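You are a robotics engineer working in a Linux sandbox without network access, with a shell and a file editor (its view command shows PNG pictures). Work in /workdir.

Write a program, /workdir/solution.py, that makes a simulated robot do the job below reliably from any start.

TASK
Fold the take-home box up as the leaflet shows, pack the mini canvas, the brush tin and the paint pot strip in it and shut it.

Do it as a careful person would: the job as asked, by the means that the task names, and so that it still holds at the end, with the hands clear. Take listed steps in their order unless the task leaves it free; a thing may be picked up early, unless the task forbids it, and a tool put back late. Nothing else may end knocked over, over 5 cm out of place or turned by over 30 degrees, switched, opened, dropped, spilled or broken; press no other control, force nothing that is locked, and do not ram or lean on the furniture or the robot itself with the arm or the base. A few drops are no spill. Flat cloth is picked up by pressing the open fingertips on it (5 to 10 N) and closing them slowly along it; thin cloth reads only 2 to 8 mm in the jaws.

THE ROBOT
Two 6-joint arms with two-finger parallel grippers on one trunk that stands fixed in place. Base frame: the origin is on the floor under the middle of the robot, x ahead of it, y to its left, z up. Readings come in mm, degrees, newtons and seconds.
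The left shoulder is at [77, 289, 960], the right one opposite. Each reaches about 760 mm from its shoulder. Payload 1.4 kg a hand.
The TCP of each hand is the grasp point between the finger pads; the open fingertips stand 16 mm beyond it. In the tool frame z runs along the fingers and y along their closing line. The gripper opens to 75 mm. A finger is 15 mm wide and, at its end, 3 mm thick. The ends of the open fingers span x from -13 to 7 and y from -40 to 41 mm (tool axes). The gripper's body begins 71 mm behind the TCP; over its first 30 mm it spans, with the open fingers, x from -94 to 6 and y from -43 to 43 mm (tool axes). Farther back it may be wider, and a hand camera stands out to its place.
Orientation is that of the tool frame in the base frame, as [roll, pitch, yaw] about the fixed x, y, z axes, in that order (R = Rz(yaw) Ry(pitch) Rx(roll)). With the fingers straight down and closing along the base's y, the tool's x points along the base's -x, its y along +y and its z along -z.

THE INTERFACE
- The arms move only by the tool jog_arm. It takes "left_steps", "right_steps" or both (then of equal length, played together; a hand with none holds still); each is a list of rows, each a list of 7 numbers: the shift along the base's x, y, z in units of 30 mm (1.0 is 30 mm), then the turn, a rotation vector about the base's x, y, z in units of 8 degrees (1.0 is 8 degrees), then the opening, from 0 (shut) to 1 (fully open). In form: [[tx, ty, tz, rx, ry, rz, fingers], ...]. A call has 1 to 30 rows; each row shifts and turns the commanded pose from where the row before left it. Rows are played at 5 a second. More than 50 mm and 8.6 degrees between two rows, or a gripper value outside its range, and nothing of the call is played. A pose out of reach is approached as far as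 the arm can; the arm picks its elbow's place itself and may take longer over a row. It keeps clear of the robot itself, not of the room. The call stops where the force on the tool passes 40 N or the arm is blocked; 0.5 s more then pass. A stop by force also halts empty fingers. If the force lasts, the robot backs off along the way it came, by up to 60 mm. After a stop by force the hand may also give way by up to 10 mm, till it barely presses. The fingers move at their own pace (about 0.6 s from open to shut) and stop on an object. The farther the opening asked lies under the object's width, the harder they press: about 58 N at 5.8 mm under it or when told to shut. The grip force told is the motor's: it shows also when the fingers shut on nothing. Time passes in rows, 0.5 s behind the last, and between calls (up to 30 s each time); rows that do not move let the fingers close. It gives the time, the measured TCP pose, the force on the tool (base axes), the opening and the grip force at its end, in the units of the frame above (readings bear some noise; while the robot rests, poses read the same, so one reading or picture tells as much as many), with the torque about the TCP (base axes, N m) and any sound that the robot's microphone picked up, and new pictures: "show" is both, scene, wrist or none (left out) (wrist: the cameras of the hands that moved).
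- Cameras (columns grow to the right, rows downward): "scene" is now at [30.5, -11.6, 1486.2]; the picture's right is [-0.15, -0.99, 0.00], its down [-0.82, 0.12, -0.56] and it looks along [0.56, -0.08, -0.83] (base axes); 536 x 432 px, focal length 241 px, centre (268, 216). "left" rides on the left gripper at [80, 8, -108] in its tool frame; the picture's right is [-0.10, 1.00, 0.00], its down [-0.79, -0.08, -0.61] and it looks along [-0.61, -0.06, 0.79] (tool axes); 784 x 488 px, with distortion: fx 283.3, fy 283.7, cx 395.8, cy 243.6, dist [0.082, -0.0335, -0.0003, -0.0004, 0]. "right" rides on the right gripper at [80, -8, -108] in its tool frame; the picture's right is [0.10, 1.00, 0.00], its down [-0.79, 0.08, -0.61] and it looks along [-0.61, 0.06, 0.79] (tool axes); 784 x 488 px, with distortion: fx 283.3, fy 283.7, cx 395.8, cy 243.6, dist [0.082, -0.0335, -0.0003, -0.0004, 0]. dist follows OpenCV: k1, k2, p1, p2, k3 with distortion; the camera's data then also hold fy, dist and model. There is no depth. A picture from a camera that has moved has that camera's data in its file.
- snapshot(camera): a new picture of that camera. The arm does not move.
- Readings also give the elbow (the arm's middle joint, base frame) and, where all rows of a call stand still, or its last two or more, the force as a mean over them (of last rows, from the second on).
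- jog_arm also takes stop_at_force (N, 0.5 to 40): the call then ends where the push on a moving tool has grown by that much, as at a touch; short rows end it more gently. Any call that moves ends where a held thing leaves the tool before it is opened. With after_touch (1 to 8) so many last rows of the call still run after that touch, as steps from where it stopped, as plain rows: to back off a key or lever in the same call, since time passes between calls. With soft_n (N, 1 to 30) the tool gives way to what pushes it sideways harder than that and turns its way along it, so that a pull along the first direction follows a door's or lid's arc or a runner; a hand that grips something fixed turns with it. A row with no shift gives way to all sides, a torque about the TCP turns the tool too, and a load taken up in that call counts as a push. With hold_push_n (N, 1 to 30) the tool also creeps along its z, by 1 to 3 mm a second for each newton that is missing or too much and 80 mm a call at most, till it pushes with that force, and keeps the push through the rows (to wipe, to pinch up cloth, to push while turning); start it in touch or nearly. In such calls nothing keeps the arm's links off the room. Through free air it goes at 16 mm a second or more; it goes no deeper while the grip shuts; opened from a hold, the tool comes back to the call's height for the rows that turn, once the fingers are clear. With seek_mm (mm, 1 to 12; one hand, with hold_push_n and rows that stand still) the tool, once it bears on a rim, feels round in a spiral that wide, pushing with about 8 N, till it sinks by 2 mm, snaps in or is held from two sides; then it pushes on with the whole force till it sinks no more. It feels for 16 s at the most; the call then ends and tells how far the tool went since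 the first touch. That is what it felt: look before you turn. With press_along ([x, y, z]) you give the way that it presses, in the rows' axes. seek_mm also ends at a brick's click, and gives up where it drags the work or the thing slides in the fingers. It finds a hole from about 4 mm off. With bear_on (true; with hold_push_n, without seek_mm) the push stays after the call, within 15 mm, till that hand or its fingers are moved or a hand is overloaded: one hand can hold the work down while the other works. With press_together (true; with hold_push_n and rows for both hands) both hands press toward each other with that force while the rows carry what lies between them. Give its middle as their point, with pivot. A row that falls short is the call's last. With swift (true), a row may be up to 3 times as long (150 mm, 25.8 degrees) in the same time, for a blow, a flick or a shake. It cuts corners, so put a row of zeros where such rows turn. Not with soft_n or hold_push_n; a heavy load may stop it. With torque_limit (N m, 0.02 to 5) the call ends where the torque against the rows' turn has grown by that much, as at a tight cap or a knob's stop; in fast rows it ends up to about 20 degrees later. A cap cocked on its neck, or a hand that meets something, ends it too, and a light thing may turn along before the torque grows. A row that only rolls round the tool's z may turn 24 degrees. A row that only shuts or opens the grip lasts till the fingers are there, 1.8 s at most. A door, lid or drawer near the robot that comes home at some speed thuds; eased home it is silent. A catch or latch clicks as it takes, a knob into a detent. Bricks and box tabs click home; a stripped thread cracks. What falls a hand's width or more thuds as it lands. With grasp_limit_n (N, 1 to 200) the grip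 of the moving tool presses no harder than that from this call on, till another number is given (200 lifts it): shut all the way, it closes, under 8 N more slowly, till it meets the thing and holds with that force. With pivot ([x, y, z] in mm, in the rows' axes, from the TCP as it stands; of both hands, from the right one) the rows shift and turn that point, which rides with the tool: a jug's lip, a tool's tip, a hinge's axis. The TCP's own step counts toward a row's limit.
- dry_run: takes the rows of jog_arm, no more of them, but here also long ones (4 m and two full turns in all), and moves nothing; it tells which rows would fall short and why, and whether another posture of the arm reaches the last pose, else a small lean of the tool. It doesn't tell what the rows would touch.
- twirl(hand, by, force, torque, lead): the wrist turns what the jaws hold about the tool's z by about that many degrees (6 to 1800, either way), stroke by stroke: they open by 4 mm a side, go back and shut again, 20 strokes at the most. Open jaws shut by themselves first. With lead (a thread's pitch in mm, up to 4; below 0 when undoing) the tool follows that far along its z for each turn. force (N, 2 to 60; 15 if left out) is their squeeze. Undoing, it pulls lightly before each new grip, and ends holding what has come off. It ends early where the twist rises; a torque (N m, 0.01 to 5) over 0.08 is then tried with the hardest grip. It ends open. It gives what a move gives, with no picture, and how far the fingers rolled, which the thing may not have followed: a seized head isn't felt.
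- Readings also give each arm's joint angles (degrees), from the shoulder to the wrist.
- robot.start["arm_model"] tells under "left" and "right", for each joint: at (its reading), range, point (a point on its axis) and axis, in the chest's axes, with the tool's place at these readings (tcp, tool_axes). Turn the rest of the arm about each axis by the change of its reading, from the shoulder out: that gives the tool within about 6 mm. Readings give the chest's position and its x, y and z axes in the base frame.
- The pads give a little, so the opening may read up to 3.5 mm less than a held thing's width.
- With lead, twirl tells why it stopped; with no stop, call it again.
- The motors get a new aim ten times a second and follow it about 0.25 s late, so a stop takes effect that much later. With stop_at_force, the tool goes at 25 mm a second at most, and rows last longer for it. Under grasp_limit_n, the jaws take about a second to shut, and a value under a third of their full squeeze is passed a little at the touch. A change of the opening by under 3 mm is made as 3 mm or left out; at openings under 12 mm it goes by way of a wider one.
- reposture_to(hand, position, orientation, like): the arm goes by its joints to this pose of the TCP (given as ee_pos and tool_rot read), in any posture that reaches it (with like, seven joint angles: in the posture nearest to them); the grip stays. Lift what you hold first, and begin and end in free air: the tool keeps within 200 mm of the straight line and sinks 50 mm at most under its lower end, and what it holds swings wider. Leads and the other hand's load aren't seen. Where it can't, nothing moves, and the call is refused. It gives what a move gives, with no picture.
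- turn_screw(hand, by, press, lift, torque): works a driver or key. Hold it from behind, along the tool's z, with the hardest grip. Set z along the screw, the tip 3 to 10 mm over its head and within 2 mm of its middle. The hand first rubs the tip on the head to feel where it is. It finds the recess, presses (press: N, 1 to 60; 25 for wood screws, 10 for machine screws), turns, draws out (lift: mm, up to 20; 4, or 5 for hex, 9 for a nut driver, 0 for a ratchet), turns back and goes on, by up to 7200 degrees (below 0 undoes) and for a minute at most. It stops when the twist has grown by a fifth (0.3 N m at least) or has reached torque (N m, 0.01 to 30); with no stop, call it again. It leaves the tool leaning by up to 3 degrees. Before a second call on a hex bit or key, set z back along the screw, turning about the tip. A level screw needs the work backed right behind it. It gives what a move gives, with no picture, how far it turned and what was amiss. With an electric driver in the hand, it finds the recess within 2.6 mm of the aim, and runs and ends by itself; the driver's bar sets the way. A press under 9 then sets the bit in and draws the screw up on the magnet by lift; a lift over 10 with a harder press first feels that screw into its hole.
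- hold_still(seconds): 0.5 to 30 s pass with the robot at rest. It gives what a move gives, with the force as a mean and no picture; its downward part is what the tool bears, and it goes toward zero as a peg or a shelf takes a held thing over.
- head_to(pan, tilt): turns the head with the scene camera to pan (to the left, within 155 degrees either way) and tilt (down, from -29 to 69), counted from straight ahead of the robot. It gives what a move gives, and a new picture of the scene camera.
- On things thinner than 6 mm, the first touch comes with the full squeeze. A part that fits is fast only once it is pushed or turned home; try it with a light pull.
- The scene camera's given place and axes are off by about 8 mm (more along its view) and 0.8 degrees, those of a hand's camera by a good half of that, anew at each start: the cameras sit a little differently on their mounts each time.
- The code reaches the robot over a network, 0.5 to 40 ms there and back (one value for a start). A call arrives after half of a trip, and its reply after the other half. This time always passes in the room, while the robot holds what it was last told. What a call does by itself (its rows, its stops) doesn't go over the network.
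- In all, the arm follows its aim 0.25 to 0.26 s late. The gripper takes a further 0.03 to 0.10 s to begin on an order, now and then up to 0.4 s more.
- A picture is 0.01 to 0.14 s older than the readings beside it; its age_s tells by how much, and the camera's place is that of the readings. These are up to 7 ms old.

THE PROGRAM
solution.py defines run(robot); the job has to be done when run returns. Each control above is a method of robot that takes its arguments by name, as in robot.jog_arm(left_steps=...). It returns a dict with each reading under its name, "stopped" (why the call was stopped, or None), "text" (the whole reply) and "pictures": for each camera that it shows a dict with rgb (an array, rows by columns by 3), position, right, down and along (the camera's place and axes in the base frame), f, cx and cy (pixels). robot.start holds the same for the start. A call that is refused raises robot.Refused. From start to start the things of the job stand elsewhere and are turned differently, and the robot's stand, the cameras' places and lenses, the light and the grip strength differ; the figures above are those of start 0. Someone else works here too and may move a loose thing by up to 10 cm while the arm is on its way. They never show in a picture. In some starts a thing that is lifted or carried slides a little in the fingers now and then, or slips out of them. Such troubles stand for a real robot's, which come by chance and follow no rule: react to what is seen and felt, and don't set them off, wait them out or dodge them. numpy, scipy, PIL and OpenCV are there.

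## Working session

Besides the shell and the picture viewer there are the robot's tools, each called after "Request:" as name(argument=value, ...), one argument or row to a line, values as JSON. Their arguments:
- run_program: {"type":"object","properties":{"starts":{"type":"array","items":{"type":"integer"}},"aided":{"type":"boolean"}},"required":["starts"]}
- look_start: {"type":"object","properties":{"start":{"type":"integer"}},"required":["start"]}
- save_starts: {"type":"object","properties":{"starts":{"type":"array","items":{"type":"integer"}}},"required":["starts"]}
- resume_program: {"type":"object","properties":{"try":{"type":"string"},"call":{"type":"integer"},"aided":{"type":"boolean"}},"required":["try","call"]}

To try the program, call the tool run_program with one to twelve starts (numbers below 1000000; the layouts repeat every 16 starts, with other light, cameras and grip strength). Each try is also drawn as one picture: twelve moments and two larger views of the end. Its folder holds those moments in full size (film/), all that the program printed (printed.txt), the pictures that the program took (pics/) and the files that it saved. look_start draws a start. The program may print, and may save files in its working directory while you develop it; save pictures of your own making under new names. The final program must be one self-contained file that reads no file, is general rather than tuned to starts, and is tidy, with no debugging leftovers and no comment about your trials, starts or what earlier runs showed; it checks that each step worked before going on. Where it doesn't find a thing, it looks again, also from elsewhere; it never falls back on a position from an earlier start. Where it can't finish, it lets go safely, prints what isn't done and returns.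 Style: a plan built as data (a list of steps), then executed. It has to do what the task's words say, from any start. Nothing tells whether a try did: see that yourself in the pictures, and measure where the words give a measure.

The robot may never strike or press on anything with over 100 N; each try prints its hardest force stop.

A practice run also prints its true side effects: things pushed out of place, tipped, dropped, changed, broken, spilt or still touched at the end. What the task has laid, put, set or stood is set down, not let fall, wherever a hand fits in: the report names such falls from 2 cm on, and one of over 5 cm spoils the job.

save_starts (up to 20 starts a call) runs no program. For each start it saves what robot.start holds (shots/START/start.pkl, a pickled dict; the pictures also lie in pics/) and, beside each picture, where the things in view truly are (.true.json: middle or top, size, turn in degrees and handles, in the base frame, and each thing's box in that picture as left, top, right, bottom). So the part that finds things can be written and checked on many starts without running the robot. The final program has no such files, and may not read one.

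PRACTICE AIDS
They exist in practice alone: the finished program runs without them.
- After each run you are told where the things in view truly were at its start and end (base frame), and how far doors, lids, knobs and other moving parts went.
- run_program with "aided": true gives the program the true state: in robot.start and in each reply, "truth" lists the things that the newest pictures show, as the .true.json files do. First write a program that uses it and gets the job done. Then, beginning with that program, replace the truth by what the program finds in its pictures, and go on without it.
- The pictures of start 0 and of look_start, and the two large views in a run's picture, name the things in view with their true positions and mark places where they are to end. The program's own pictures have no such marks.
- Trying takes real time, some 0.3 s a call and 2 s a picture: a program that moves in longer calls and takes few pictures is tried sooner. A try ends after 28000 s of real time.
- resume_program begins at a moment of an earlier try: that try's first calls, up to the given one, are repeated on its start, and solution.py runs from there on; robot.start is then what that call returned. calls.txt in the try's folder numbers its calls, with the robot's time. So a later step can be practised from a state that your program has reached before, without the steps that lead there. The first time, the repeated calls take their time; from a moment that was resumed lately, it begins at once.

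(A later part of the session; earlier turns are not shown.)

```bash
cd /workdir/src; cat job1.py
```

```text
def sin(deg):
    return np.sin(np.radians(deg))

def cos(deg):
    return np.cos(np.radians(deg))

def lean(deg, toward):
    """The fingers' direction when they are tilted from straight down so as to point that way."""
    return sin(deg) * unit([*toward, 0]) - cos(deg) * Z

def waypoint(tip, R, opening=None, pushes=(), twist=(0, 0, 0)):
    """A waypoint from the place between the fingertips and the (point, force) pairs that the hand is to exert."""
    p = np.array(tip, float) - R @ TIP
    force = sum((np.array(f, float) for _, f in pushes), np.zeros(3))
    moment = sum((np.cross(at - p, f) for at, f in pushes), np.array(twist, float))
    return p, R, opening, np.r_[force, moment]

class Worker:
    """Keeps track of the box and brings the hands to it."""

    def __init__(self, rig):
        self.rig = rig
        self.box = None
        self.busy, self.held, self.loose = set(), None, {}
        self.head_error = np.zeros(6)
        self.items, self.views = {}, {}
        self.near = self.back = self.end = None

    def pose(self, *args, **more):
        """A waypoint given in the box's frame."""
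        p, R, opening, wrench = waypoint(*args, **more)
        Q = self.box.R
        return self.box.t + Q @ p, Q @ R, opening, np.r_[Q @ wrench[:3], Q @ wrench[3:]]

    def here(self, h):
        arm = self.rig.arm[h]
        return arm.true(arm.goal, 0 * arm.goal)

    def easiest(self, h, plan, choices):
        """The first of the choices whose waypoints the arm reaches with room to spare."""
        slacks = []
        for choice in choices:
            way = plan(choice)
            p, R = way[0][:2]
            slacks.append(self.rig.arm[h].slack([(np.r_[p[:2], max(p[2], TABLE + 95)], R)] + way[::max(1, len(way) // 4)] + way[-1:]))
            if slacks[-1] > 6:
                break
        if max(slacks) < 3: print('   tight', h, np.argmax(slacks), round(max(slacks)))  # DEV
        return choices[int(np.argmax(slacks))]

    def rise(self, *hands, height=110):
        """Lifts hands straight up; one that is stretched out too far for that goes the rest of the way by its shoulder."""
        for h in hands:
            arm, (p, R) = self.rig.arm[h], self.here(h)
            if p[2] < TABLE + height + 10:
                ups = [(np.r_[p[:2], z], Q) for z in np.linspace(TABLE + height + 16, p[2], 4)[:3] for Q in (R, tool(-Z, R[:, 0]))]
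                up = next((up for up in ups if arm.slack([between((p, R), up, s) for s in (0.25, 0.5, 0.75, 1)], arm.goal) > 2), None)
                if up is not None:
                    self.rig.move({h: [up]})
                path = [arm.goal]
                while arm.true(path[-1])[0][2] < TABLE + height + 10:
                    path.append(path[-1] - [0, 2.5, 0, 0, 0, 0])
                if path[1:]:
                    self.rig.play({h: [(q, arm.opening, np.zeros(6)) for q in path[1:]]})

    def send(self, goals, within=25):
        """Takes hands up from the work and through the air to these poses."""
        goals = {h: g for h, g in goals.items() if np.linalg.norm(self.here(h)[0] - g[0]) > within}
        if goals:
            self.rise(*goals, height=max(110, self.box_height() + 15))
            self.rig.swing(goals)
            self.busy -= set(goals)

    def box_height(self):
        return 0 if self.box is None else max(self.box.point(n, [0, y, 0])[2] for n, y in (('flap', 361), ('flap', 316), ('inner', -203), ('top', -148)))

    def park(self, *hands):
        self.send({h: (np.array([290.0, 400 if h == 'left' else -440, 930]), DOWN, 75) for h in hands})

    def watch(self, *hands):
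        goals = {}
        for h in hands:
            x, y = self.box.place[:2]
            p = np.array([min(x - 80, 380), max(y + 230, 40), 960] if h == 'left' else [min(x - 50, 410), y - 70, 975])
            p[2] = max(p[2], TABLE + self.box_height() + 50)
            turns = [tool(lean(k, (0, -1) if h == 'left' else (1, 1)), -X) for k in (0, 8, 16, 24)]
            goals[h] = (p, self.easiest(h, lambda R: [(p, R)], turns), 75)
        self.send(goals)

    def leaning(self, h, at):
        """Fingers down, but pointing outward as far as the distance from the arm's base asks."""
        out = at[:2] - self.rig.arm[h].kin.point[0][:2]
        return tool(lean(np.interp(np.linalg.norm(out), [180, 270, 410, 560, 650], [-25, 0, 0, 27, 50]), out), [*-out, 0])

    def view(self, name, doubt=None):
        cam = self.rig.picture(name)
        if name == 'scene':
            cam.nudge(self.head_error)
            for arm in self.rig.arm.values():
                arm.hide(cam)
        doubt = doubt or ((0.02, 0.2) if name == 'scene' else (1.2, 4.0) if name in self.busy else (0.8, 3.0))
        self.views[name] = View(cam, np.array([450, -100, TABLE]) if self.box is None else self.box.t, doubt)
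        return self.views[name]

    def track(self, views, loose, span):
        """Fits the box to some pictures; loose gives the ranges of the hinges that may have moved."""
        box, loose = Box(*self.box.place, self.box.angle), dict(loose)
        known = ~on_panels([n for name in loose for n in carried(name)])
        box.place += search_place(box, views, known, span, span / 3.5)
        fit = Fit(box, views)
        fit.refine((6, 4), known)
        for chain in (('front', 'inner'), ('back', 'lid')):
            if set(chain) <= set(loose):
                box.angle.update(search_angles(box, views, {name: loose[name] for name in chain}, 7.5))
                loose.update({name: (box.angle[name] - 10, box.angle[name] + 10) for name in chain})
        for name in HINGES:
            if name in loose:
                fit.loosen(name, *loose[name])
        fit.refine((4, 3))
        for name in HINGES:
            if name not in ('top', 'back') and name not in self.fast() and fit.unexplained(name):
                self.tell(f'unexplained {name} {box.angle[name]:.0f}')
                fit.loosen(name, *((0, 102) if name in FLAPS else (max(-10, box.angle[name] - 25), min(102, box.angle[name] + 20))))
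                fit.refine((3,))
        fit.refine((2,))
        box.angle.update(self.fast())
        return fit

    def fast(self):
        """The hinges that the tabs hold, once these have clicked."""
        return dict.fromkeys(('front', 'top', 'inner', 'sideN', 'sideF', 'fearN', 'fearF'), 89.5) if self.rig.clicks >= 2 else {}

    def look(self, *hands, **loose):
        """Finds the box afresh with the head's camera and the hands'; a free hand looks from where it is and from above."""
        self.box.angle.update(self.fast())
        close = [self.view(h) for h in hands if loose and h not in self.busy and self.rig.arm[h].tip()[2] < TABLE + 125]
        for attempt in range(3):
            self.watch(*[h for h in hands if h not in self.busy])
            views = [self.view(name) for name in (*hands, 'scene')] + close
            for span in (30, 120):
                fit = self.track(deepcopy(views), loose, span)
                if fit.hits.sum() > 70 and np.average(fit.share, weights=fit.hits / (fit.share + 0.01) + 1) > 0.6 - 0.05 * attempt:
                    self.box, self.loose = fit.box, {}
                    for k, h in enumerate(hands):
                        if fit.share[k] > 0.6 and h not in self.busy:
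                            self.rig.arm[h].learn(fit.views[k].cam, fit.camera_spread(k))
                    self.tell('look', fit=fit)
                    return
                self.tell(f'poor {span}', fit=fit)
            hands, close, loose = HANDS, [], {**self.bent_ones(), **loose}
        raise Trouble('the box is not to be seen')

    def glance(self, h, **loose):
        """Takes in a slide of the box with a hand staying where it is; gives the angle of the hinge that may have moved."""
        fit = self.track([self.view(h, (0.5, 1.0)), self.view('scene', (0.1, 2.0))], loose, 30)
        self.tell('glance', fit=fit)
        if fit.hits[0] < 30 or fit.share[0] < 0.5:
            raise Trouble('the box is not where it was')
        self.box.place = fit.box.place
        self.box.angle.update({name: fit.box.angle[name] for name in loose})
        return next((fit.box.angle[name] for name in loose), None)

    def bent_ones(self):
        return {name: (a - 25, min(a + 20, 135 if name == 'inner' else 102)) for name, a in self.box.angle.items() if a > 8 and name != 'top' and name not in self.fast()}

    def register(self, h, view, rough=False):
        """Learns where a hand truly is from its picture of the box; tells whether the picture showed the box as expected."""
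        box = Box(*self.box.place, self.box.angle)
        if rough:
            *shift, turn = search_place(box, [view], True, 60, 12)
            arm = view.cam.pivot - box.t
            view.cam.nudge(np.r_[0, 0, -turn, rot(Z, -turn) @ (arm - [*shift, 0]) - arm])
        fit = Fit(box, [view], (0.1, 0.1, 0.03))
        fit.refine((20, 14, 10, 6, 4, 3, 2) if rough else (8, 6, 4, 3, 2))
        good = fit.hits[0] > 20 and fit.share[0] > 0.55
        self.tell('aim' if good else 'poor aim', h=h, fit=fit)
        if good:
            self.rig.arm[h].learn(view.cam, fit.camera_spread(0))
        return good or fit.hits[0] < 20 * fit.share[0]

    def approach(self, h, goal, opening=75, clear=70, gap=8, check=True):
        """Brings a hand to rest just over a waypoint, after a look from on high that the box is still there."""
        p, R = goal[:2]
        clear += max(0, max(-(part @ R[2]).min() for part in hand_parts(opening)) - 16)
        arm = self.rig.arm[h]
        here, inward = arm.true(), unit((arm.kin.point[0] - p) * [1, 1, 0])
        if np.linalg.norm(here[0] - p) > 60 or np.linalg.norm(rotvec(R @ here[1].T)) > 35:
            self.rise(h, height=clear)
            overs = [np.r_[p[:2], max(p[2] + gap, TABLE + clear + 16)] + k * inward for k in range(0, 30, 4)]
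            self.rig.swing({h: (next((over for over in overs if arm.slack([(over, R)]) > 1), overs[0]), R, opening)})
        if check and not self.register(h, self.view(h, (1.0, 3.0))):
            self.confirm()
        self.busy.add(h)
        self.rig.go(h, p + gap * Z, R, opening, settle=3)

    def confirm(self):
        """Makes sure with the head's camera that nobody has moved the box."""
        fit = self.track([self.view('scene')], {}, 30)
        if fit.hits[0] > 30 and (fit.share[0] < 0.45 or np.linalg.norm(fit.box.t - self.box.t) > 7):
            raise Trouble('the box has moved')

    def holds(self, h, width):
        """Whether the fingers have shut on something of about this width."""
        return max(0.8, 0.6 * width - 2) < self.rig.arm[h].gap < 1.15 * width + 4

    def lift_off(self, h):
        self.rise(h, height=72)
        self.busy.discard(h)

    def let_go(self, h, opening=44, back=0):
        """Takes the push off a hand, opens it and lifts it clear."""
        p, R = self.here(h)
        opening = min(75, max(opening, self.rig.arm[h].opening))
        self.rig.move({h: [(p, R)] + [(p, R, opening)] * 4 + [(p - back * R[:, 2], R)]}, grasp_limit_n=200)
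        self.lift_off(h)

    def free_hands(self):
        for h in sorted(self.busy, reverse=True):
            self.let_go(h, self.rig.arm[h].gap + 15 if self.rig.arm[h].gap > 0.8 else 0)

    def start_over(self):
        """Frees both hands after some trouble and looks how things stand."""
        self.free_hands()
        self.park('left')
        if self.box is not None:
            self.look('right', **{**self.bent_ones(), **self.loose})

    def survey(self):
        """Finds the blank, the things to pack and the free part of the table."""
        self.park(*HANDS)
        view = self.view('scene', (0.5, 10.0))
        box = find_blank(view)
        if box is None:
            raise Trouble('the blank is not to be seen')
        fit = Fit(box, [view])
        fit.refine((12, 8, 5, 3, 3))
        if fit.share[0] < 0.7:
            raise Trouble('the blank does not look flat')
        self.box, self.head_error = box, self.head_error + fit.moved[-6:]
        self.find_items(view, ITEMS)
        self.near, self.back, self.end = find_table(view, box, self.items)
        self.tell(f'table {self.near} {self.back} {self.end}', fit=fit)

    def find_items(self, view, names):
        for name in names:
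            place = find_item(view, name)
            for p in ([330, 150, 990], [420, 300, 960], [330, 0, 990]):
                if place is None:
                    self.send({'left': (np.array(p, float), tool(lean(12, (1, -0.5)), -X), 75)})
                    place = find_item(self.view('left'), name)
            if place is None:
                raise Trouble(f'the {name} is not to be seen')
            self.items[name] = place

    def find_fingers(self, h):
        """Learns where a hand's camera sits from where the open fingertips show in its pictures."""
        arm, cam = self.rig.arm[h], self.rig.picture(h)
        cam.rgb = arm.backdrop = np.maximum(arm.backdrop, cam.rgb)
        mount = find_tips(cam, *arm.true(), arm.gap)
        self.tell(f'mount {mount} was {arm.mount_t}')
        if mount is not None and np.linalg.norm(mount - arm.mount_t) < 28:
            arm.mount_t = mount

    def find_hands(self):
        """Gives each arm's model a first sighting of the blank."""
        self.watch(*HANDS)
        for h in HANDS:
            self.find_fingers(h)
            if not self.register(h, self.view(h, (4.0, 12.0)), rough=True) or not self.rig.arm[h].seen:
                raise Trouble(f'the {h} hand does not see the blank')

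    def calibrate(self, h):
        """Looks at the flat blank from several postures, to learn the arm's errors."""
        arm = self.rig.arm[h]
        self.park('left' if h == 'right' else 'right')
        for k, (at, tilt, roll) in enumerate(SIGHTINGS[h]):
            p = self.box.t + self.box.R @ at
            R = self.easiest(h, lambda R: [(p, R)], [rot(np.cross(self.leaning(h, p)[:, 0], -Z), -t) @ self.leaning(h, p) @ rot(Z, roll) for t in (tilt, 0, 10)])
            self.rise(h)
            self.rig.swing({h: (p, R, 75)})
            view = self.view(h, (2.5, 8.0))
            self.register(h, view, rough=k < 2)
            arm.backdrop = np.maximum(arm.backdrop, view.cam.rgb)
        self.find_fingers(h)
        arm.refit()
        arm.refit()

    def touch_down(self, ways):
        """Presses fingertips on something whose height is known, and takes in how far each arm's model is off in height."""
        for _ in range(3):
            self.rig.move({h: way + way[-1:] * 2 for h, way in ways.items()}, speed=5)
            errors = {h: (way[-1][0] + way[-1][1] @ TIP - self.rig.arm[h].tip())[2] for h, way in ways.items()}
            if max(errors.values()) < 4:
                break
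            self.tell(f'sunk {np.round(list(errors.values()))}')
            for h, error in errors.items():
                self.rig.arm[h].fix[5] += np.clip(error, 0, 12)
            ways = {h: way[-1:] for h, way in ways.items()}

    def shove(self, paths, opening, press, turning=True, check=True):
        """Presses fingertips on something flat and slides it; paths: hand -> points for its tips."""
        ways = {}
        for h, path in paths.items():
            farthest = max(path, key=lambda p: np.linalg.norm((p - self.rig.arm[h].kin.point[0])[:2]))
            turns = [self.leaning(h, p if turning else farthest) for p in path]
            pulls = [0.45 * unit(b - a + 1e-6) - Z for a, b in zip(path, path[1:])]
            ways[h] = [waypoint(path[0], turns[0], None, [(path[0], -press * k * Z)]) for k in (0, 1)]
            ways[h] += [waypoint(p, R, None, [(p, press * f)]) for p, R, f in zip(path, turns, pulls[:1] + pulls)]
            self.approach(h, ways[h][0], opening, check=check)
        self.touch_down({h: way[:2] for h, way in ways.items()})
        self.rig.move({h: way[2:] for h, way in ways.items()}, speed=12)
        ends = {h: way[-1] for h, way in ways.items()}
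        for _ in range(3):
            lags = {h: (paths[h][-1] - self.rig.arm[h].tip()) * [1, 1, 0] for h in paths}
            if max(np.linalg.norm(lag) for lag in lags.values()) < 5:
                break
            self.tell(f'lag {np.round(list(lags.values()))[:, :2].ravel()}')
            ends = {h: (p + np.clip(lags[h], -15, 15), *rest) for h, (p, *rest) in ends.items()}
            self.rig.move({h: [end] * 2 for h, end in ends.items()}, speed=8)
        self.rig.move({h: [waypoint(self.rig.arm[h].tip(), end[1])] for h, end in ends.items()}, speed=12)
        self.rise(*paths, height=70)
        self.busy -= set(paths)

    def lies_at(self, x, y, least, spare=0):
        """Whether the box lies straight, and no farther off than x nor nearer than the least."""
        return least - spare < self.box.place[0] < x + 12 + spare and (np.abs(self.box.place[1:] - [y, WORK_YAW]) < [16 + spare, 7.5 + spare / 3]).all()

    def station(self, best=400, least=380, margin=100):
        """How far off the box is to lie (on the table, clear of what stands behind, else at the best x), and how near it may."""
        x = max(self.near + margin, min(best, self.back - 172))
        return x, min(x - 11, max(least, self.near + margin - 11))

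    def front_place(self):
        """Where the box is to lie while its front is folded: the farther off, the more to the left."""
        x, least = self.station(385, 368, 62)
        return x, WORK_Y + 22 + 0.8 * max(0, x - 385), least

    def panel_place(self, name):
        """Where the box is to lie while a panel is creased, so that the right arm is neither cramped nor stretched out."""
        x, least = self.station(*STATIONS[name])
        if name.startswith('side'):
            return x, WORK_Y - 2.5 * max(0, self.station(*STATIONS['sideF'])[0] - 395), least
        return x, min(self.front_place()[1], x - 600 if name == 'wingN' else 0), least

    def place(self, x, y, least):
        """Slides the box to a place: with both hands if it has to turn as well, else with the right alone."""
        for _ in range(4):
            if self.lies_at(x, y, least):
                return
            self.free_hands()
            self.park('left')
            start, goal = self.box.place, np.array([x, y, WORK_YAW])
            front = np.array([15, -150 if self.box.angle['front'] < 10 else -35, CARD])
            if abs(start[2] - WORK_YAW) >= 6 and np.linalg.norm((self.box.t + self.box.R @ front - self.rig.arm['left'].kin.point[0])[:2]) < 620:
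                boxes = [Box(*p) for p in np.linspace(start, goal, int(max(np.abs(goal - start) / [10, 10, 2])) + 2)]
                self.shove({h: [b.t + b.R @ at for b in boxes] for h, at in (('right', [0, 160, CARD]), ('left', front))}, 0, 8)
                self.park('left')
            else:
                goal[2] = start[2]
                self.shove({'right': [b.t + b.R @ [0, 20, CARD] for b in (self.box, Box(*goal))]}, 75, 10, turning=False)
            self.box.place = goal
            self.look('right')
        if not self.lies_at(x, y, least, 8):
            raise Trouble('the box does not slide to its place')

    def lay_straight(self):
        self.place(*self.panel_place('sideF'))
        fit = Fit(self.box, [self.view('scene', (0.3, 4.0))])
        fit.refine((4, 3, 2))
        self.head_error = self.head_error + fit.moved[-6:]

class Handler(Worker):
    """Moves the things that are to be packed."""

    def in_tub(self, place):
        return self.box.angle['front'] > 70 and np.abs((np.r_[place[:2], TABLE] - self.box.t) @ self.box.R).max() < 86

    def grasp(self, name, place, grip, opening=None, raised=0.0, press=0.0):
        """A waypoint with the fingers on either side of a thing."""
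        skew, pitch, roll, flip = grip
        R = rot(Z, place[2] + skew + flip) @ rot(Y, pitch) @ rot(X, roll) @ DOWN
        height = CARD * self.in_tub(place) + 5.5 + 5 * abs(sin(pitch)) + ITEMS[name][1] / 2 * abs(sin(roll))
        tip = np.r_[place[:2], TABLE + height + raised] + (11 - height) * np.r_[R[:2, 2], 0]
        return waypoint(tip, R, opening, [(tip, -press * Z)])

    def span(self, name, place, grip):
        """How wide the fingers open for a grip."""
        return ITEMS[name][1] / cos(grip[0]) + 18 * abs(sin(grip[0])) / cos(grip[0]) + (10 if self.in_tub(place) else 22)

    def can_grasp(self, h, name, place, grip):
        """Whether a hand reaches a thing so, without meeting the tub's walls."""
        way, opening = [self.grasp(name, place, grip, raised=z) for z in (70, 0)], self.span(name, place, grip)
        points = (np.vstack([finger_points(opening) + TIP, HAND_HULL]) @ way[1][1].T + way[1][0] - self.box.t) @ self.box.R
        walls = np.abs(points[points[:, 2] < 56, :2] - [0, 3]).max(1) - (87 if self.in_tub(place) else 97)
        clear = (walls < 0).all() if self.in_tub(place) else (walls > 0).all() or self.box.angle['front'] < 70
        return opening <= 75 and clear and self.rig.arm[h].slack(way) > 3

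    def find_grip(self, h, name, goals):
        """A grip for a thing and the first of the goals that it can be carried to with that grip, or None."""
        start, fits = tuple(self.items[name]), cache(lambda place, grip: self.can_grasp(h, name, place, grip))
        for goal, grip in product(goals, GRIPS):
            if fits(start, grip) and fits(tuple(goal), (0, *grip[1:])):
                ends = self.grasp(name, start, grip, raised=68), self.grasp(name, goal, (0, *grip[1:]), raised=68)
                if self.rig.arm[h].slack([between(*ends, s) for s in np.linspace(0, 1, 7)]) > 2:
                    return grip, goal
        return None

    def sight(self, h, name, place, grip):
        """Finds a thing with a hand's camera, near where it is thought to be, or else anywhere."""
        p, R = self.grasp(name, place, grip, raised=70)[:2]
        self.send({h: (p, R, 75)}, within=0)
        found = find_item(self.view(h), name, place, 45 if self.in_tub(place) else 130, CARD * self.in_tub(place))
        self.tell(f'sight {name} {None if found is None else found - place}')
        if found is None:
            self.park(*HANDS)
            self.find_items(self.view('scene'), [name])
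        else:
            self.items[name] = found + [0, 0, 180 * np.round((place[2] - found[2]) / 180)]
        return found is not None and (np.abs(self.items[name] - place) < [20, 20, 10]).all()

    def carry(self, h, name, goals):
        """Picks a thing up and sets it down at the first of the goals that the hand can do; tells whether there was one."""
        for _ in range(4):
            found = self.find_grip(h, name, goals)
            if found is None:
                return False
            self.park(*set(HANDS) - {h})
            if any(self.in_tub(place) for place in (self.items[name], found[1])):
                self.look(h)
            if self.sight(h, name, self.items[name], found[0]):
                break
        else:
            raise Trouble(f'the {name} is not where it seems')
        (grip, goal), start = found, self.items[name]
        held, opening, over = (0, *grip[1:]), self.span(name, start, grip), 68 if self.in_tub(goal) else 26
        self.tell(f'carry {h} {grip} to {np.round(goal)}', item=name)
        self.busy.add(h)
        self.rig.move({h: [self.grasp(name, start, grip, opening, z) for z in (60, 22)]}, settle=1)
        self.rig.move({h: [self.grasp(name, start, grip)]}, speed=8, settle=1)
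        self.rig.move({h: [self.grasp(name, start, grip, 0)] * 10}, grasp_limit_n=25)
        self.tell('grip', h)
        way = [self.grasp(name, start, grip, raised=over), self.grasp(name, goal, held, raised=over)]
        went = self.holds(h, ITEMS[name][1]) and self.rig.move({h: way[:1]}, speed=12) and self.rig.move({h: way[1:]}, speed=20, settle=1)
        if went and self.holds(h, ITEMS[name][1]):
            self.rig.move({h: [self.grasp(name, goal, held, raised=6)]}, speed=10, settle=1)
            self.rig.move({h: [self.grasp(name, goal, held, press=2)] * 3}, speed=4)
            self.tell('down', h)
            self.items[name] = np.array(goal, float)
        self.let_go(h, self.rig.arm[h].gap + 8)
        self.sight(h, name, self.items[name], held)
        self.tell('left it', item=name)
        return True

    def shift(self, name, wish, least_y, facing=None):
        """The left hand takes a thing to a free place near the wished one, if need be pointing it at something."""
        start, base = self.items[name], self.rig.arm['left'].kin.point[0][:2]
        yaw = start[2] if facing is None else np.degrees(np.arctan2(*(wish - facing)[::-1]))
        if not self.carry('left', name, self.free_spots(name, wish, least_y, yaw)):
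            top = np.r_[start[:2], TABLE + ITEMS[name][2] + 2]
            h = min(HANDS, key=lambda h: np.linalg.norm(top - self.rig.arm[h].kin.point[0]))
            self.park(*HANDS)
            self.shove({h: [top, top + np.r_[80 * unit(base - start[:2]), 0]]}, 0, 6, check=False)
            self.park(h)
            self.find_items(self.view('scene'), [name])

    def free_spots(self, name, wish, least_y, yaw):
        """Places for a thing on the free part of the table and clear of the other things, the nearest to the wish first."""
        spots = np.mgrid[self.near + 40:self.back - 60:10, least_y:max(self.end - 40, least_y + 90):10].reshape(2, -1).T
        reach = np.linalg.norm(spots - self.rig.arm['left'].kin.point[0][:2], axis=1)
        found = []
        for turn in (0, 25, -25, 50, -50, 90):
            corners = spots[:, None] + outline(name, (0, 0, yaw + turn))
            out = np.maximum([self.near + 22, least_y] - corners, corners - [self.back - 45, self.end - 22]).max((1, 2))
            tight = np.max([30 - apart(corners, outline(other, self.items[other])) for other in set(self.items) - {name}], 0)
            cost = np.linalg.norm(spots - wish, axis=1) + abs(turn) + 2 * np.maximum(0, abs(reach - 350) - 100) + 25 * np.maximum(0, np.maximum(out, tight))
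            for _ in range(4):
                k = cost.argmin()
                found += [(cost[k], *spots[k], yaw + turn + flip) for flip in (0, 180)]
                cost[np.linalg.norm(spots - spots[k], axis=1) < 35] = np.inf
        found.sort()
        return [spot for cost, *spot in found if cost < found[0][0] + 200]

    def in_the_way(self):
        reach = {name: outline(name, place)[:, 1].min() for name, place in self.items.items()}
        return sorted((name for name in reach if reach[name] < self.front_place()[1] + 255), key=lambda name: -self.items[name][1])

    def make_room(self):
        """Takes the things that lie where the front is to be folded farther to the left."""
        for name in self.in_the_way():
            self.shift(name, self.items[name][:2], self.front_place()[1] + 268)
```

```bash
cd /workdir/src; cat job2.py
```

```text
def overbend(rest):
    """How far a crease has to be bent so that it springs back to this angle."""
    return 22 + (rest - 6) / 0.61

def springback(angle):
    """The angle to which a crease springs back from this one."""
    return 0.61 * (angle - 22) + 6

class Folder(Handler):
    """Folds the blank into an open tub."""

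    def roller(self, name, along, side):
        """Waypoints for a hand with one fingertip on the card, d inside a crease, tilted about that tip."""
        out = np.array([*FLAPS[name][1], 0.0])
        axis = np.cross(out, Z)
        hinge = np.array([*FLAPS[name][0], CARD]) + along * np.abs(axis)

        def at(d, tilt, gap, opening, press, twist=0.0, pull=0.0, raised=0.0):
            inner = hinge - d * out + (2.5 * max(sin(tilt), 0) + raised) * Z
            Q = rot(axis, tilt)
            return self.pose(inner + Q @ out * gap / 2, Q @ tool(-Z, side * axis), opening, [(inner, -press * Z - pull * out)], axis * twist)
        return at

    def bring(self, name):
        """Lays the box where the right hand can work on a panel."""
        self.free_hands()
        self.park('left')
        self.place(*self.panel_place(name))

    def most_tilt(self, at, d, tilts):
        """The first of these tilts that the right arm can reach, and the room that its joints keep then."""
        for tilt in tilts:
            slack = self.rig.arm['right'].slack([at(d, -3, 60, 60, 0), at(d, tilt, 50, 50, 0), at(d, tilt, 15, 15, 0)])
            if slack > 3:
                break
        return tilt, slack

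    def stance(self, name, d, tilts):
        """Where along a panel the right hand works best, and how far it can tilt there."""
        options = []
        for along, side in product(FLAPS[name][3], (1, -1)):
            at = self.roller(name, along, side)
            tilt, slack = self.most_tilt(at, d, tilts)
            reach = np.linalg.norm((at(d, 0, 60, 60, 0)[0] - self.rig.arm['right'].kin.point[0])[:2])
            options.append((tilt + min(slack, 10) - max(0, 275 - reach, (reach - 440) / 3) - abs(along) / 30, tilt, along, side))
        _, tilt, along, side = max(options)
        self.tell(f'stroke {name} from {self.box.angle[name]:.0f}: {tilt} {along} {side} score {_ - tilt:.0f}')
        return self.roller(name, along, side), tilt

    def untilt(self, at, d, tilt, gap, wide):
        """Opens the fingers and stands the hand upright again, with the inner fingertip still on the card."""
        for _ in range(3):
            opening = [at(d, tilt, g, min(g + 8, wide), 8) for g in np.linspace(min(gap + 4, wide), wide, 4)]
            if self.rig.move({'right': opening + [at(d, t, wide, wide, 8) for t in np.linspace(tilt, 0, 6)]}, speed=10, grasp_limit_n=200):
                return
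            tilt, gap = 90 - np.degrees(np.arcsin(-self.here('right')[1][2, 2])), self.rig.arm['right'].gap
        raise Trouble('the hand is stuck on the card')

    def pinch(self, name, at, tilt, bias):
        """Pinches a flat panel between its edge and its crease and tips it up; tells whether it came."""
        h, w, arm = 'right', FLAPS[name][2], self.rig.arm['right']

        def astride(gap, opening, press):
            return at((gap - w) / 2, bias, gap, opening, press, -press * gap / 2)

        def tipped(t):
            return at(-3, t, w - 4, w - 8.5, np.interp(t, [18, 45], [PRESS, 11]), np.clip(40 + 18 * t, -150, 400), 1)

        self.rig.move({h: [astride(w + 16, w + 16, 0), astride(w + 16, None, 10), astride(w + 4, w + 3, 10), astride(w + 4, None, PRESS)]}, speed=6, grasp_limit_n=35)
        self.rig.move({h: [at(-4, bias, w - 4, w - 5, PRESS, -PRESS * (w - 4) / 2)] * 3 + [at(-4, bias, w - 4, None, PRESS, -170)] * 2})
        self.tell(f'landed {bias} w{arm.gap - w:.1f}', h)
        way = [at(-4, bias, w - 4, w - 8.5, PRESS, -150)] + [tipped(t) for t in np.linspace(bias + 2, 25, 10)]
        came = self.rig.move({h: way}, speed=6, grasp_limit_n=18) and arm.squeeze > 5
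        self.tell(f'tipped {came} w{arm.gap - w:.1f}', h, peek=True)
        if came:
            self.rig.move({h: [tipped(t) for t in np.linspace(28, tilt, 9)]}, speed=8)
            self.tell(f'top w{arm.gap - w:.1f}', h, peek=True)
            self.rig.wait(2)
        self.untilt(at, 0, tilt if came else 25, w, w + 10)
        return came

    def ratchet(self, name, at, tilt, rest, aim):
        """With one fingertip in the crease, the other finger takes the raised edge along; gives the angle that it reached."""
        h, w, arm = 'right', FLAPS[name][2], self.rig.arm['right']

        def gap_at(off):
            return w * cos(min(off, 90)) + 2.5

        gap = gap_at(min(rest, aim - tilt))
        self.rig.move({h: [at(2, 0, arm.opening, None, 11)] + [at(1, 0, gap, max(0, gap - 6), 13)] * 5}, speed=8, grasp_limit_n=14)
        gap = min(arm.gap, gap + 6)
        self.tell(f'caught {rest:.0f}', h)
        went = self.rig.move({h: [at(1, t, gap, None, 12, min(400, 40 + 14 * t)) for t in np.linspace(4, tilt, 14)]}, speed=10)
        self.tell('tilted', h, peek=True)
        while went and arm.gap > gap_at(aim - tilt) + 2:
            gap = arm.gap
            less = max(gap_at(aim - tilt), gap - 7)
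            went = self.rig.move({h: [at(1, tilt, less, max(0, less - 2), 12, 400)] * 3}, speed=8, grasp_limit_n=24) and arm.gap < gap - 2
        reached = tilt - 2 + np.degrees(np.arccos(np.clip((arm.gap - 2.5) / w, 0, 1)))
        self.rig.wait(2.5)
        self.tell(f'reached {reached:.0f}', h, peek=True)
        self.untilt(at, 1, tilt, arm.gap, w + 10)
        return reached

    def roll(self, name, at, start, aim):
        """One fingertip holds the card down well inside the crease while the other finger rolls the raised panel over."""
        h, w, arm = 'right', FLAPS[name][2], self.rig.arm['right']
        d = min(w - 5, 64 - w * cos(start))
        tilt, _ = self.most_tilt(at, d, (44, 40, 35, 30, 25, 20))
        height = min(w * sin(start), w * sin(66) - d * sin(tilt))

        def rolled(phi):
            off = np.degrees(np.arcsin((height + d * sin(phi)) / w))
            return phi + off, min(75, w * cos(off) + d * cos(phi) + 1.4 * sin(off))

        gap = rolled(0)[1]
        way = [at(d, 0, 75, 75, 0, raised=5), at(d, 0, 75, 75, 0), at(d, 0, 75, 75, PRESS)] + [at(d, 0, gap, gap - 4, PRESS, 0, 2.5)] * 5
        for phi in np.linspace(4, tilt, 13):
            angle, gap = rolled(phi)
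            way.append(at(d, phi, gap, gap - 3, PRESS, np.clip(60 + 15 * (angle - start), 0, 280), 5))
        went = self.rig.move({h: way}, speed=8, grasp_limit_n=9) and angle - tilt > 45
        self.tell(f'rolled {tilt} d{d:.0f} to {angle:.0f} g{gap:.0f}', h, peek=True)
        over = min(aim - tilt - 90, np.degrees(np.arcsin(max(0, d * cos(tilt) - 4) / w)))
        last = d * cos(tilt) - w * sin(over) + 1.4 if over < 0 else (1.4 + d * cos(tilt + over) - 3.3 * sin(tilt + over)) / cos(over)
        while went and arm.gap > last:
            gap = arm.gap
            less = max(last, gap - 5)
            went = self.rig.move({h: [at(d, tilt, less, max(0, less - 3), PRESS, 280, 5 * min(1, less / 25))] * 3}, speed=8) and arm.gap < gap - 2
        self.rig.wait(2.5)
        self.tell(f'closed g{last:.0f}', h, peek=True)
        self.untilt(at, d, tilt, arm.gap, 75)
        self.rig.move({h: [at(d, 0, 75, 75, 0, raised=8)]}, speed=8, settle=1)

    def crease(self, name, rest):
        """The right hand bends a side, a wing or the flap up against the table, stroke by stroke."""
        self.bring(name)
        h, wide, angle = 'right', FLAPS[name][2] + 16, self.box.angle[name]
        at, tilt = self.stance(name, 0, (56, 50, 44, 40, 35, 30))
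        self.loose = {name: (0, 102)}
        self.approach(h, at(8 if angle < 13 else 4, -2, wide, wide, 0), wide, gap=5)
        for bias in VARIANT(self) if angle < 13 else ():
            if self.pinch(name, at, tilt, bias):
                angle = self.box.angle[name] = springback(tilt + 4)
                break
            self.rig.move({h: [at(8, -2, wide, wide, 0, raised=8)]}, speed=8, settle=1)
            angle = self.glance(h, **{name: (0, 35)})
            if angle >= 13 or not self.lies_at(*self.panel_place(name), 3):
                break
        for _ in range(4):
            if not 13 <= angle < min(rest, springback(tilt + 88) if tilt >= 50 else rest) - 6:
                break
            if tilt >= 50:
                angle = self.box.angle[name] = springback(self.ratchet(name, at, tilt, angle, min(overbend(rest), tilt + 90)))
            else:
                self.roll(name, at, angle, overbend(rest))
                angle = self.glance(h, **{name: (angle - 5, 95)})
        self.rig.move({h: [self.here(h)]}, speed=8)
        self.lift_off(h)
        self.look(h, **{name: (0, min(angle + 22, 97))})

    def fold_over(self, name, rest):
        """One fingertip holds the lid down while the other turns a standing wing over till it lies almost flat on it."""
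        self.bring(name)
        h, start = 'right', self.box.angle[name]
        d = min(52, 66 - FLAPS[name][2] * cos(start))
        at, tilt = self.stance(name, d, (39, 35, 31, 27, 23))
        r = d * sin(tilt) + 2

        def over(angle):
            x, z = d + r * cos(angle) + 1.4 * sin(angle), r * sin(angle) - 1.4 * cos(angle) - 2.5
            gap, push = min(75, np.hypot(x, z)), np.interp(angle, [start - 15, 140], [0, 330 / r])
            return at(d, np.degrees(np.arctan2(z, x)), gap, gap - 1.5, 17, push * (d * cos(angle) + r), 3 * sin(angle))

        self.loose = {name: (0, 104)}
        self.approach(h, at(d, 0, 75, 75, 0), 75, gap=5)
        self.rig.move({h: [at(d, 0, 75, 75, 0), at(d, 0, 75, 75, 17), at(d, 10, 75, 75, 17)]}, speed=6, grasp_limit_n=200)
        for angles in np.split(np.linspace(min(start, 80) - 15, overbend(rest), 15), 3):
            self.rig.move({h: [over(a) for a in np.repeat(angles, 2)]}, speed=6)
            self.tell(f'over {angles[-1]:.0f}', h, peek=True)
        self.rig.wait(3.5)
        self.untilt(at, d, 16, self.rig.arm[h].gap, 75)
        self.rig.move({h: [at(d - 5, 0, 75, 75, 0, raised=4)]}, speed=8)
        self.lift_off(h)
        self.box.angle[name] = rest - 3
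        self.look(h, **self.loose)

    def turn_panel(self, at, start, aim, rest, torque, opening):
        """The right hand grips a standing panel and bends it; at(angle, opening, torque) gives its waypoints. Tells whether it held."""
        h = 'right'
        self.approach(h, at(start), opening, clear=72, gap=0)
        self.rig.move({h: [at(start, g) for g in CLOSING]}, grasp_limit_n=200)
        self.tell('grip', h)
        went = self.holds(h, CARD) and self.rig.move({h: [at(a, 0, torque * min(1, (a - start) / 21)) for a in np.linspace(start, aim, 20)]}, speed=10, settle=1)
        if went:
            self.tell('top', h)
            self.rig.wait(3)
            self.rig.move({h: [at(a) for a in np.linspace(aim, rest, 6)]}, speed=15)
        self.let_go(h, 26)
        return went

    def hold(self, h, at, tilt, press):
        """Presses the flat card down with the shut fingers, leaning away from the other hand."""
        tip, toward = np.array([*at, CARD + 1]), 1 if h == 'left' else -1
        R = self.easiest(h, lambda R: [self.pose(tip, R)], [rot(Y, k) @ tool(lean(t, (0, toward)), X) for t in (tilt, tilt + 10) for k in (0, 10, 20, 30)])
        self.approach(h, self.pose(tip, R), 0, clear=80)
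        self.touch_down({h: [self.pose(tip, R), self.pose(tip, R, None, [(tip, -press * Z)])]})
        self.tell('hold', h)

    def steady(self, x):
        """The left hand grips a side wall of the tub near the front and holds the tub down by it."""
        h, tip = 'left', np.array([x, -60, 40.0])
        R = self.easiest(h, lambda R: [self.pose(tip, R)], [rot(Y, k) @ tool(lean(44, (0, 1)), -Y) for k in (0, 6, 12)])
        self.approach(h, self.pose(tip, R), 44, clear=72, gap=0)
        self.rig.move({h: [self.pose(tip, R, g) for g in CLOSING if g < 44]}, grasp_limit_n=20)
        self.rig.move({h: [self.pose(tip, R, None, [(tip, -8 * Z)])]}, grasp_limit_n=20)
        self.tell('steady', h)

    def secure(self, x):
        """Has the left hand hold the box, on the side that x tells."""
        formed = self.box.angle['front'] > 70
        if 'left' not in self.busy or self.held != (x, formed):
            self.free_hands()
            best, least = self.station(395, 372)
            self.place(best, self.box.place[1] if formed else WORK_Y - 1.4 * max(0, best - 410), least)
            self.park('right')
            if formed:
                self.steady(86.4 * x)
            else:
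                self.hold('left', (55 * x, -188), 42, 18)
            self.held = (x, formed)

    def tuck(self, name, rest):
        """Grips an ear from above and turns it inward, far enough that it springs back to its place."""
        h, sx, sy, side = 'right', (1 if name[-1] == 'N' else -1), (1 if name[0] == 'b' else -1), 'side' + name[-1]
        self.secure(-sx if sy < 0 or self.box.angle['front'] > 70 else 1)
        start, aim = self.box.angle[name], overbend(rest) - 3

        def at(grip, angle, opening=0, torque=0):
            facing, tilt, ahead = grip
            Q, t = frames({side: 89, name: max(angle, ahead)})[name]
            tip = Q @ [sx * 117, sy * (128 + 10 * facing), CARD / 2] + t
            R = Q @ tool([-sx * cos(tilt), sy * sin(tilt), 0], facing * sy * Y)
            return self.pose(tip, R, opening, twist=torque * sx * sy * Z)

        grips = [(facing, tilt, ahead) for tilt in (0, -12, 12) for ahead in (0, 12, 24) for facing in (-1, 1)]
        grip = self.easiest(h, lambda g: [at(g, a) for a in np.linspace(start, aim, 5)], grips)
        self.loose = {name: (-10, 120)}
        went = self.turn_panel(partial(at, grip), start, aim, rest, 170, 70)
        self.box.angle[name] = rest if went else start
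        self.look(h, **{name: (rest - 30, rest + 20) if went else (-10, 120)})

    def prop(self):
        """The right hand lifts the blank by a side wall, so that the left fingers can go under the end of the front."""
        def at(side, facing, opening, raised=0):
            S = rot(X, -raised)
            tip = self.box.point(side, [FLAPS[side][1][0] * 116, 10, CARD / 2], **{side: 88})
            return self.pose(S @ (tip - 361 * Y) + 361 * Y, S @ tool(-Z, facing * Y), opening)

        grip = self.easiest('right', lambda g: [at(*g, 0)], list(product(('sideN', 'sideF'), (1, -1))))
        under = [self.pose([18, y, 14], tool(lean(58, (0, 1)), X)) for y in (-228, -183)]
        self.approach('left', under[0], 0, clear=50, gap=2)
        self.approach('right', at(*grip, 50), 50, clear=72, gap=0)
        self.rig.move({'right': [at(*grip, g) for g in CLOSING if g < 50]}, grasp_limit_n=200)
        if not (self.holds('right', CARD) and self.rig.move({'right': [at(*grip, 0, 3.5)]}, speed=8, settle=1)):
            raise Trouble('the blank does not come up')
        self.tell('lifted', 'right')
        self.rig.move({'left': under[1:]}, speed=8, settle=1)
        self.tell('under', 'left')
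        self.rig.move({'right': [at(*grip, 0, 2.5)]}, speed=8)
        self.let_go('right', 30)

    def bend_top(self):
        """Creases the wall top, with the front wall held flat."""
        h, R = 'left', tool(lean(58, (0, 1)), X)

        def lift(top):
            Q, t = frames({'top': top})['inner']
            flat = np.array([18, -186, 0.0])
            local = flat + finger_points(0) @ R.T @ Q
            tip = Q @ (flat - local[inside(PANELS['inner'][3], local), 2].max() * Z) + t
            return self.pose(np.maximum(tip, [-999, -999, 12]), R, 0)

        self.free_hands()
        self.park(h)
        self.place(*self.front_place())
        self.prop()
        self.look('right', front=(0, 0))
        self.hold('right', (22, -124), 14, 18)
        self.rig.follow(h, [lift(a) for a in np.linspace(28, 88, 7)], 10, tries=2)
        self.tell('up', h)
        self.rig.wait(3)
        self.rig.move({h: [lift(a) for a in (70, 50, 30)]}, speed=15)
        self.let_go('right', 0)
        self.box.angle.update(front=0, inner=1)
        self.look('right', top=(0, 90))

    def raise_front(self):
        """The left fingers push the front wall upright while the right hand holds the bottom down."""
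        h, R = 'left', tool(lean(58, (0, 1)), X)

        def lift(front, out):
            return self.pose(np.maximum(self.box.point('front', [18, -91.6 - out, -4], front=front), [-99, -999, 9]), R, 0)

        self.hold('right', (18, 20), 22, 22)
        if h not in self.busy:
            self.approach(h, lift(0, 100), 0, clear=90, gap=4)
        path = ((0, 68), (4, 62), (9, 58), (15, 54), (24, 50), (34, 48), (45, 46), (56, 45), (67, 45), (77, 45), (84, 45), (90, 45))
        self.rig.follow(h, [lift(*point) for point in path], 10, tries=2)
        self.tell('up', h)

    def straddle(self, curl, push, inward, opened=1.0):
        """One left finger outside the upright front wall, the other on the inner wall, which is rolled over by so much."""
        top = min(curl, 92)
        upper = self.box.point('inner', [18, -188, -1], front=90, top=top, inner=curl - top)
        lower = self.box.point('front', [18, -127, -1], front=90)
        lower[2] = min(lower[2], upper[2] - 11)
        Q, gap = rot(X, min(np.degrees(np.arctan2(*(upper - lower)[:0:-1])), 58)), opened * np.linalg.norm(upper - lower)
        pushes = [(upper, push * np.array([0, cos(curl), -sin(curl)])), (lower, (inward - push * cos(curl)) * Y)]
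        return self.pose(lower + gap / 2 * Q @ Y, Q @ tool(-Z, X), gap, pushes)

    def lay_over(self):
        """Lays the wall top and the inner wall lightly on the front ears."""
        self.rig.move({'left': [self.straddle(42, 0, 4.5, opened) for opened in (0.2, 0.4, 0.6, 0.8, 1, 1, 1)]}, speed=8, grasp_limit_n=200)
        self.tell('open', 'left', peek=True)
        for stage in ((60, 1.5, 3.5), (75, 3.5, 1.5), (88, 5, 1)):
            self.rig.move({'left': [self.straddle(*stage)] * 4}, speed=8)
            self.tell(f'curl {stage[0]}', 'left', peek=True)

    def stand_side(self, x, press):
        """The right hand grips a side wall and stands it upright, which takes its front ear down under the wall top."""
        h = 'right'

        def at(grip, out=0, opening=None, load=0):
            tip = np.array([x * (86.4 + out), grip[0], 33])
            return self.pose(tip, tool(lean(grip[1], (0, -1)), Y), opening, [(tip, -load * press * Z)], -load * 150 * x * Y)

        grip = self.easiest(h, lambda g: [at(g)], [(42, 25), (48, 18)] + [(55, 8), (58, 0), (40, -10)] * (x > 0))
        self.approach(h, at(grip, 7), 50, clear=74, gap=0, check=False)
        self.rig.move({h: [at(grip, g / 7, g) for g in CLOSING if g < 50] + [at(grip, load=1)] * 3}, grasp_limit_n=30)
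        self.tell(f'side {x} {grip}', h, peek=True)

    def roll_down(self):
        """Pushes the inner wall down behind the ears; tells whether it went."""
        h, tip = 'left', self.rig.arm['left'].tip
        for curl, push in ((100, 8), (108, 11), (114, 14), (116, 18), (118, 22), (118, 25)):
            if tip()[2] > TABLE + 27:
                self.rig.move({h: [self.straddle(curl, push, 3)] * 4}, speed=6)
                self.tell(f'curl {curl}', h, peek=True)
        if tip()[2] > TABLE + 38:
            return False
        self.rig.move({h: [self.astride(-78, 22, 36, 5)] * 3 + [self.astride(-81, 19, 27, 4)] * 4}, speed=6)
        self.tell('low', h, peek=True)
        return tip()[2] < TABLE + 34

    def astride(self, y, z, opening, press=0):
        """The left fingers on either side of the front wall."""
        tip = np.array([18, y, z])
        return self.pose(tip, tool(-Z, X), opening, [(tip, -press * Z)])

    def iron(self):
        """Squeezes the double wall at its foot and strokes it downward, which drives the tabs into their slots."""
        h, at = 'left', self.astride
        for y, gap in ((-83, 22), (-85, 18), (-87, 13), (-88, 0), (-88, 0)):
            self.rig.move({h: [at(y, 19, gap, 1)] * 4}, speed=6, grasp_limit_n=30)
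        self.tell('shut', h, peek=True)
        for squeeze in (11, 15, 9, 13):
            if not self.fast():
                self.rig.move({h: [at(-88, 18, 14)] * 3 + [at(-88, 25, 14)] * 2}, speed=6, grasp_limit_n=squeeze)
                self.rig.move({h: [at(-88, 25, 0)] * 6}, grasp_limit_n=squeeze)
                self.rig.move({h: [at(-88, 13, 0, press) for press in (8, 14, 20) for _ in range(4)]}, speed=4)
                self.tell('ironed', h, peek=True)

    def bear_down(self):
        """Lays the edges of the open left fingers over the front wall and presses on its top."""
        h, R, tip = 'left', tool(lean(58, (0, 1)), -Y), np.array([0, -77, 53.0])
        self.approach(h, self.pose(tip + 6 * Z, R), 75, clear=80, gap=4)
        for press in (0, 14, 22):
            if not self.fast():
                self.rig.move({h: [self.pose(tip, R, None, [(np.array([0, -85, 56]), -press * Z)])] * 3}, speed=6)
                self.tell(f'bear {press}', h, peek=True)
        self.let_go(h)

    def close_front(self):
        """Raises the front wall, rolls it over the ears and clicks its tabs home."""
        if 'left' not in self.busy:
            self.place(*self.front_place())
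        self.loose = dict(front=(0, 98), inner=(0, 135))
        self.raise_front()
        self.box.angle.update(front=55)
        self.lay_over()
        self.let_go('right', 0)
        self.stand_side(1, 2)
        self.let_go('right', 40)
        self.tell('nudged', 'left', peek=True)
        self.stand_side(-1, 6)
        self.ck('u')  # DEV
        rolled = self.roll_down()
        if rolled:
            self.iron()
        self.let_go('left', 34)
        self.free_hands()
        self.park('left')
        if self.fast():
            return self.look('right')
        self.box.angle.update(dict(front=80, top=50, inner=110, sideN=82, sideF=82) if rolled else dict(front=55, top=45, inner=20))
        self.look('right', front=(30, 98 if rolled else 75), inner=(0, 135 if rolled else 75))
        if self.box.angle['front'] > 78:
            self.park('right')
            self.bear_down()
            self.park('left')
            self.look('right')
```

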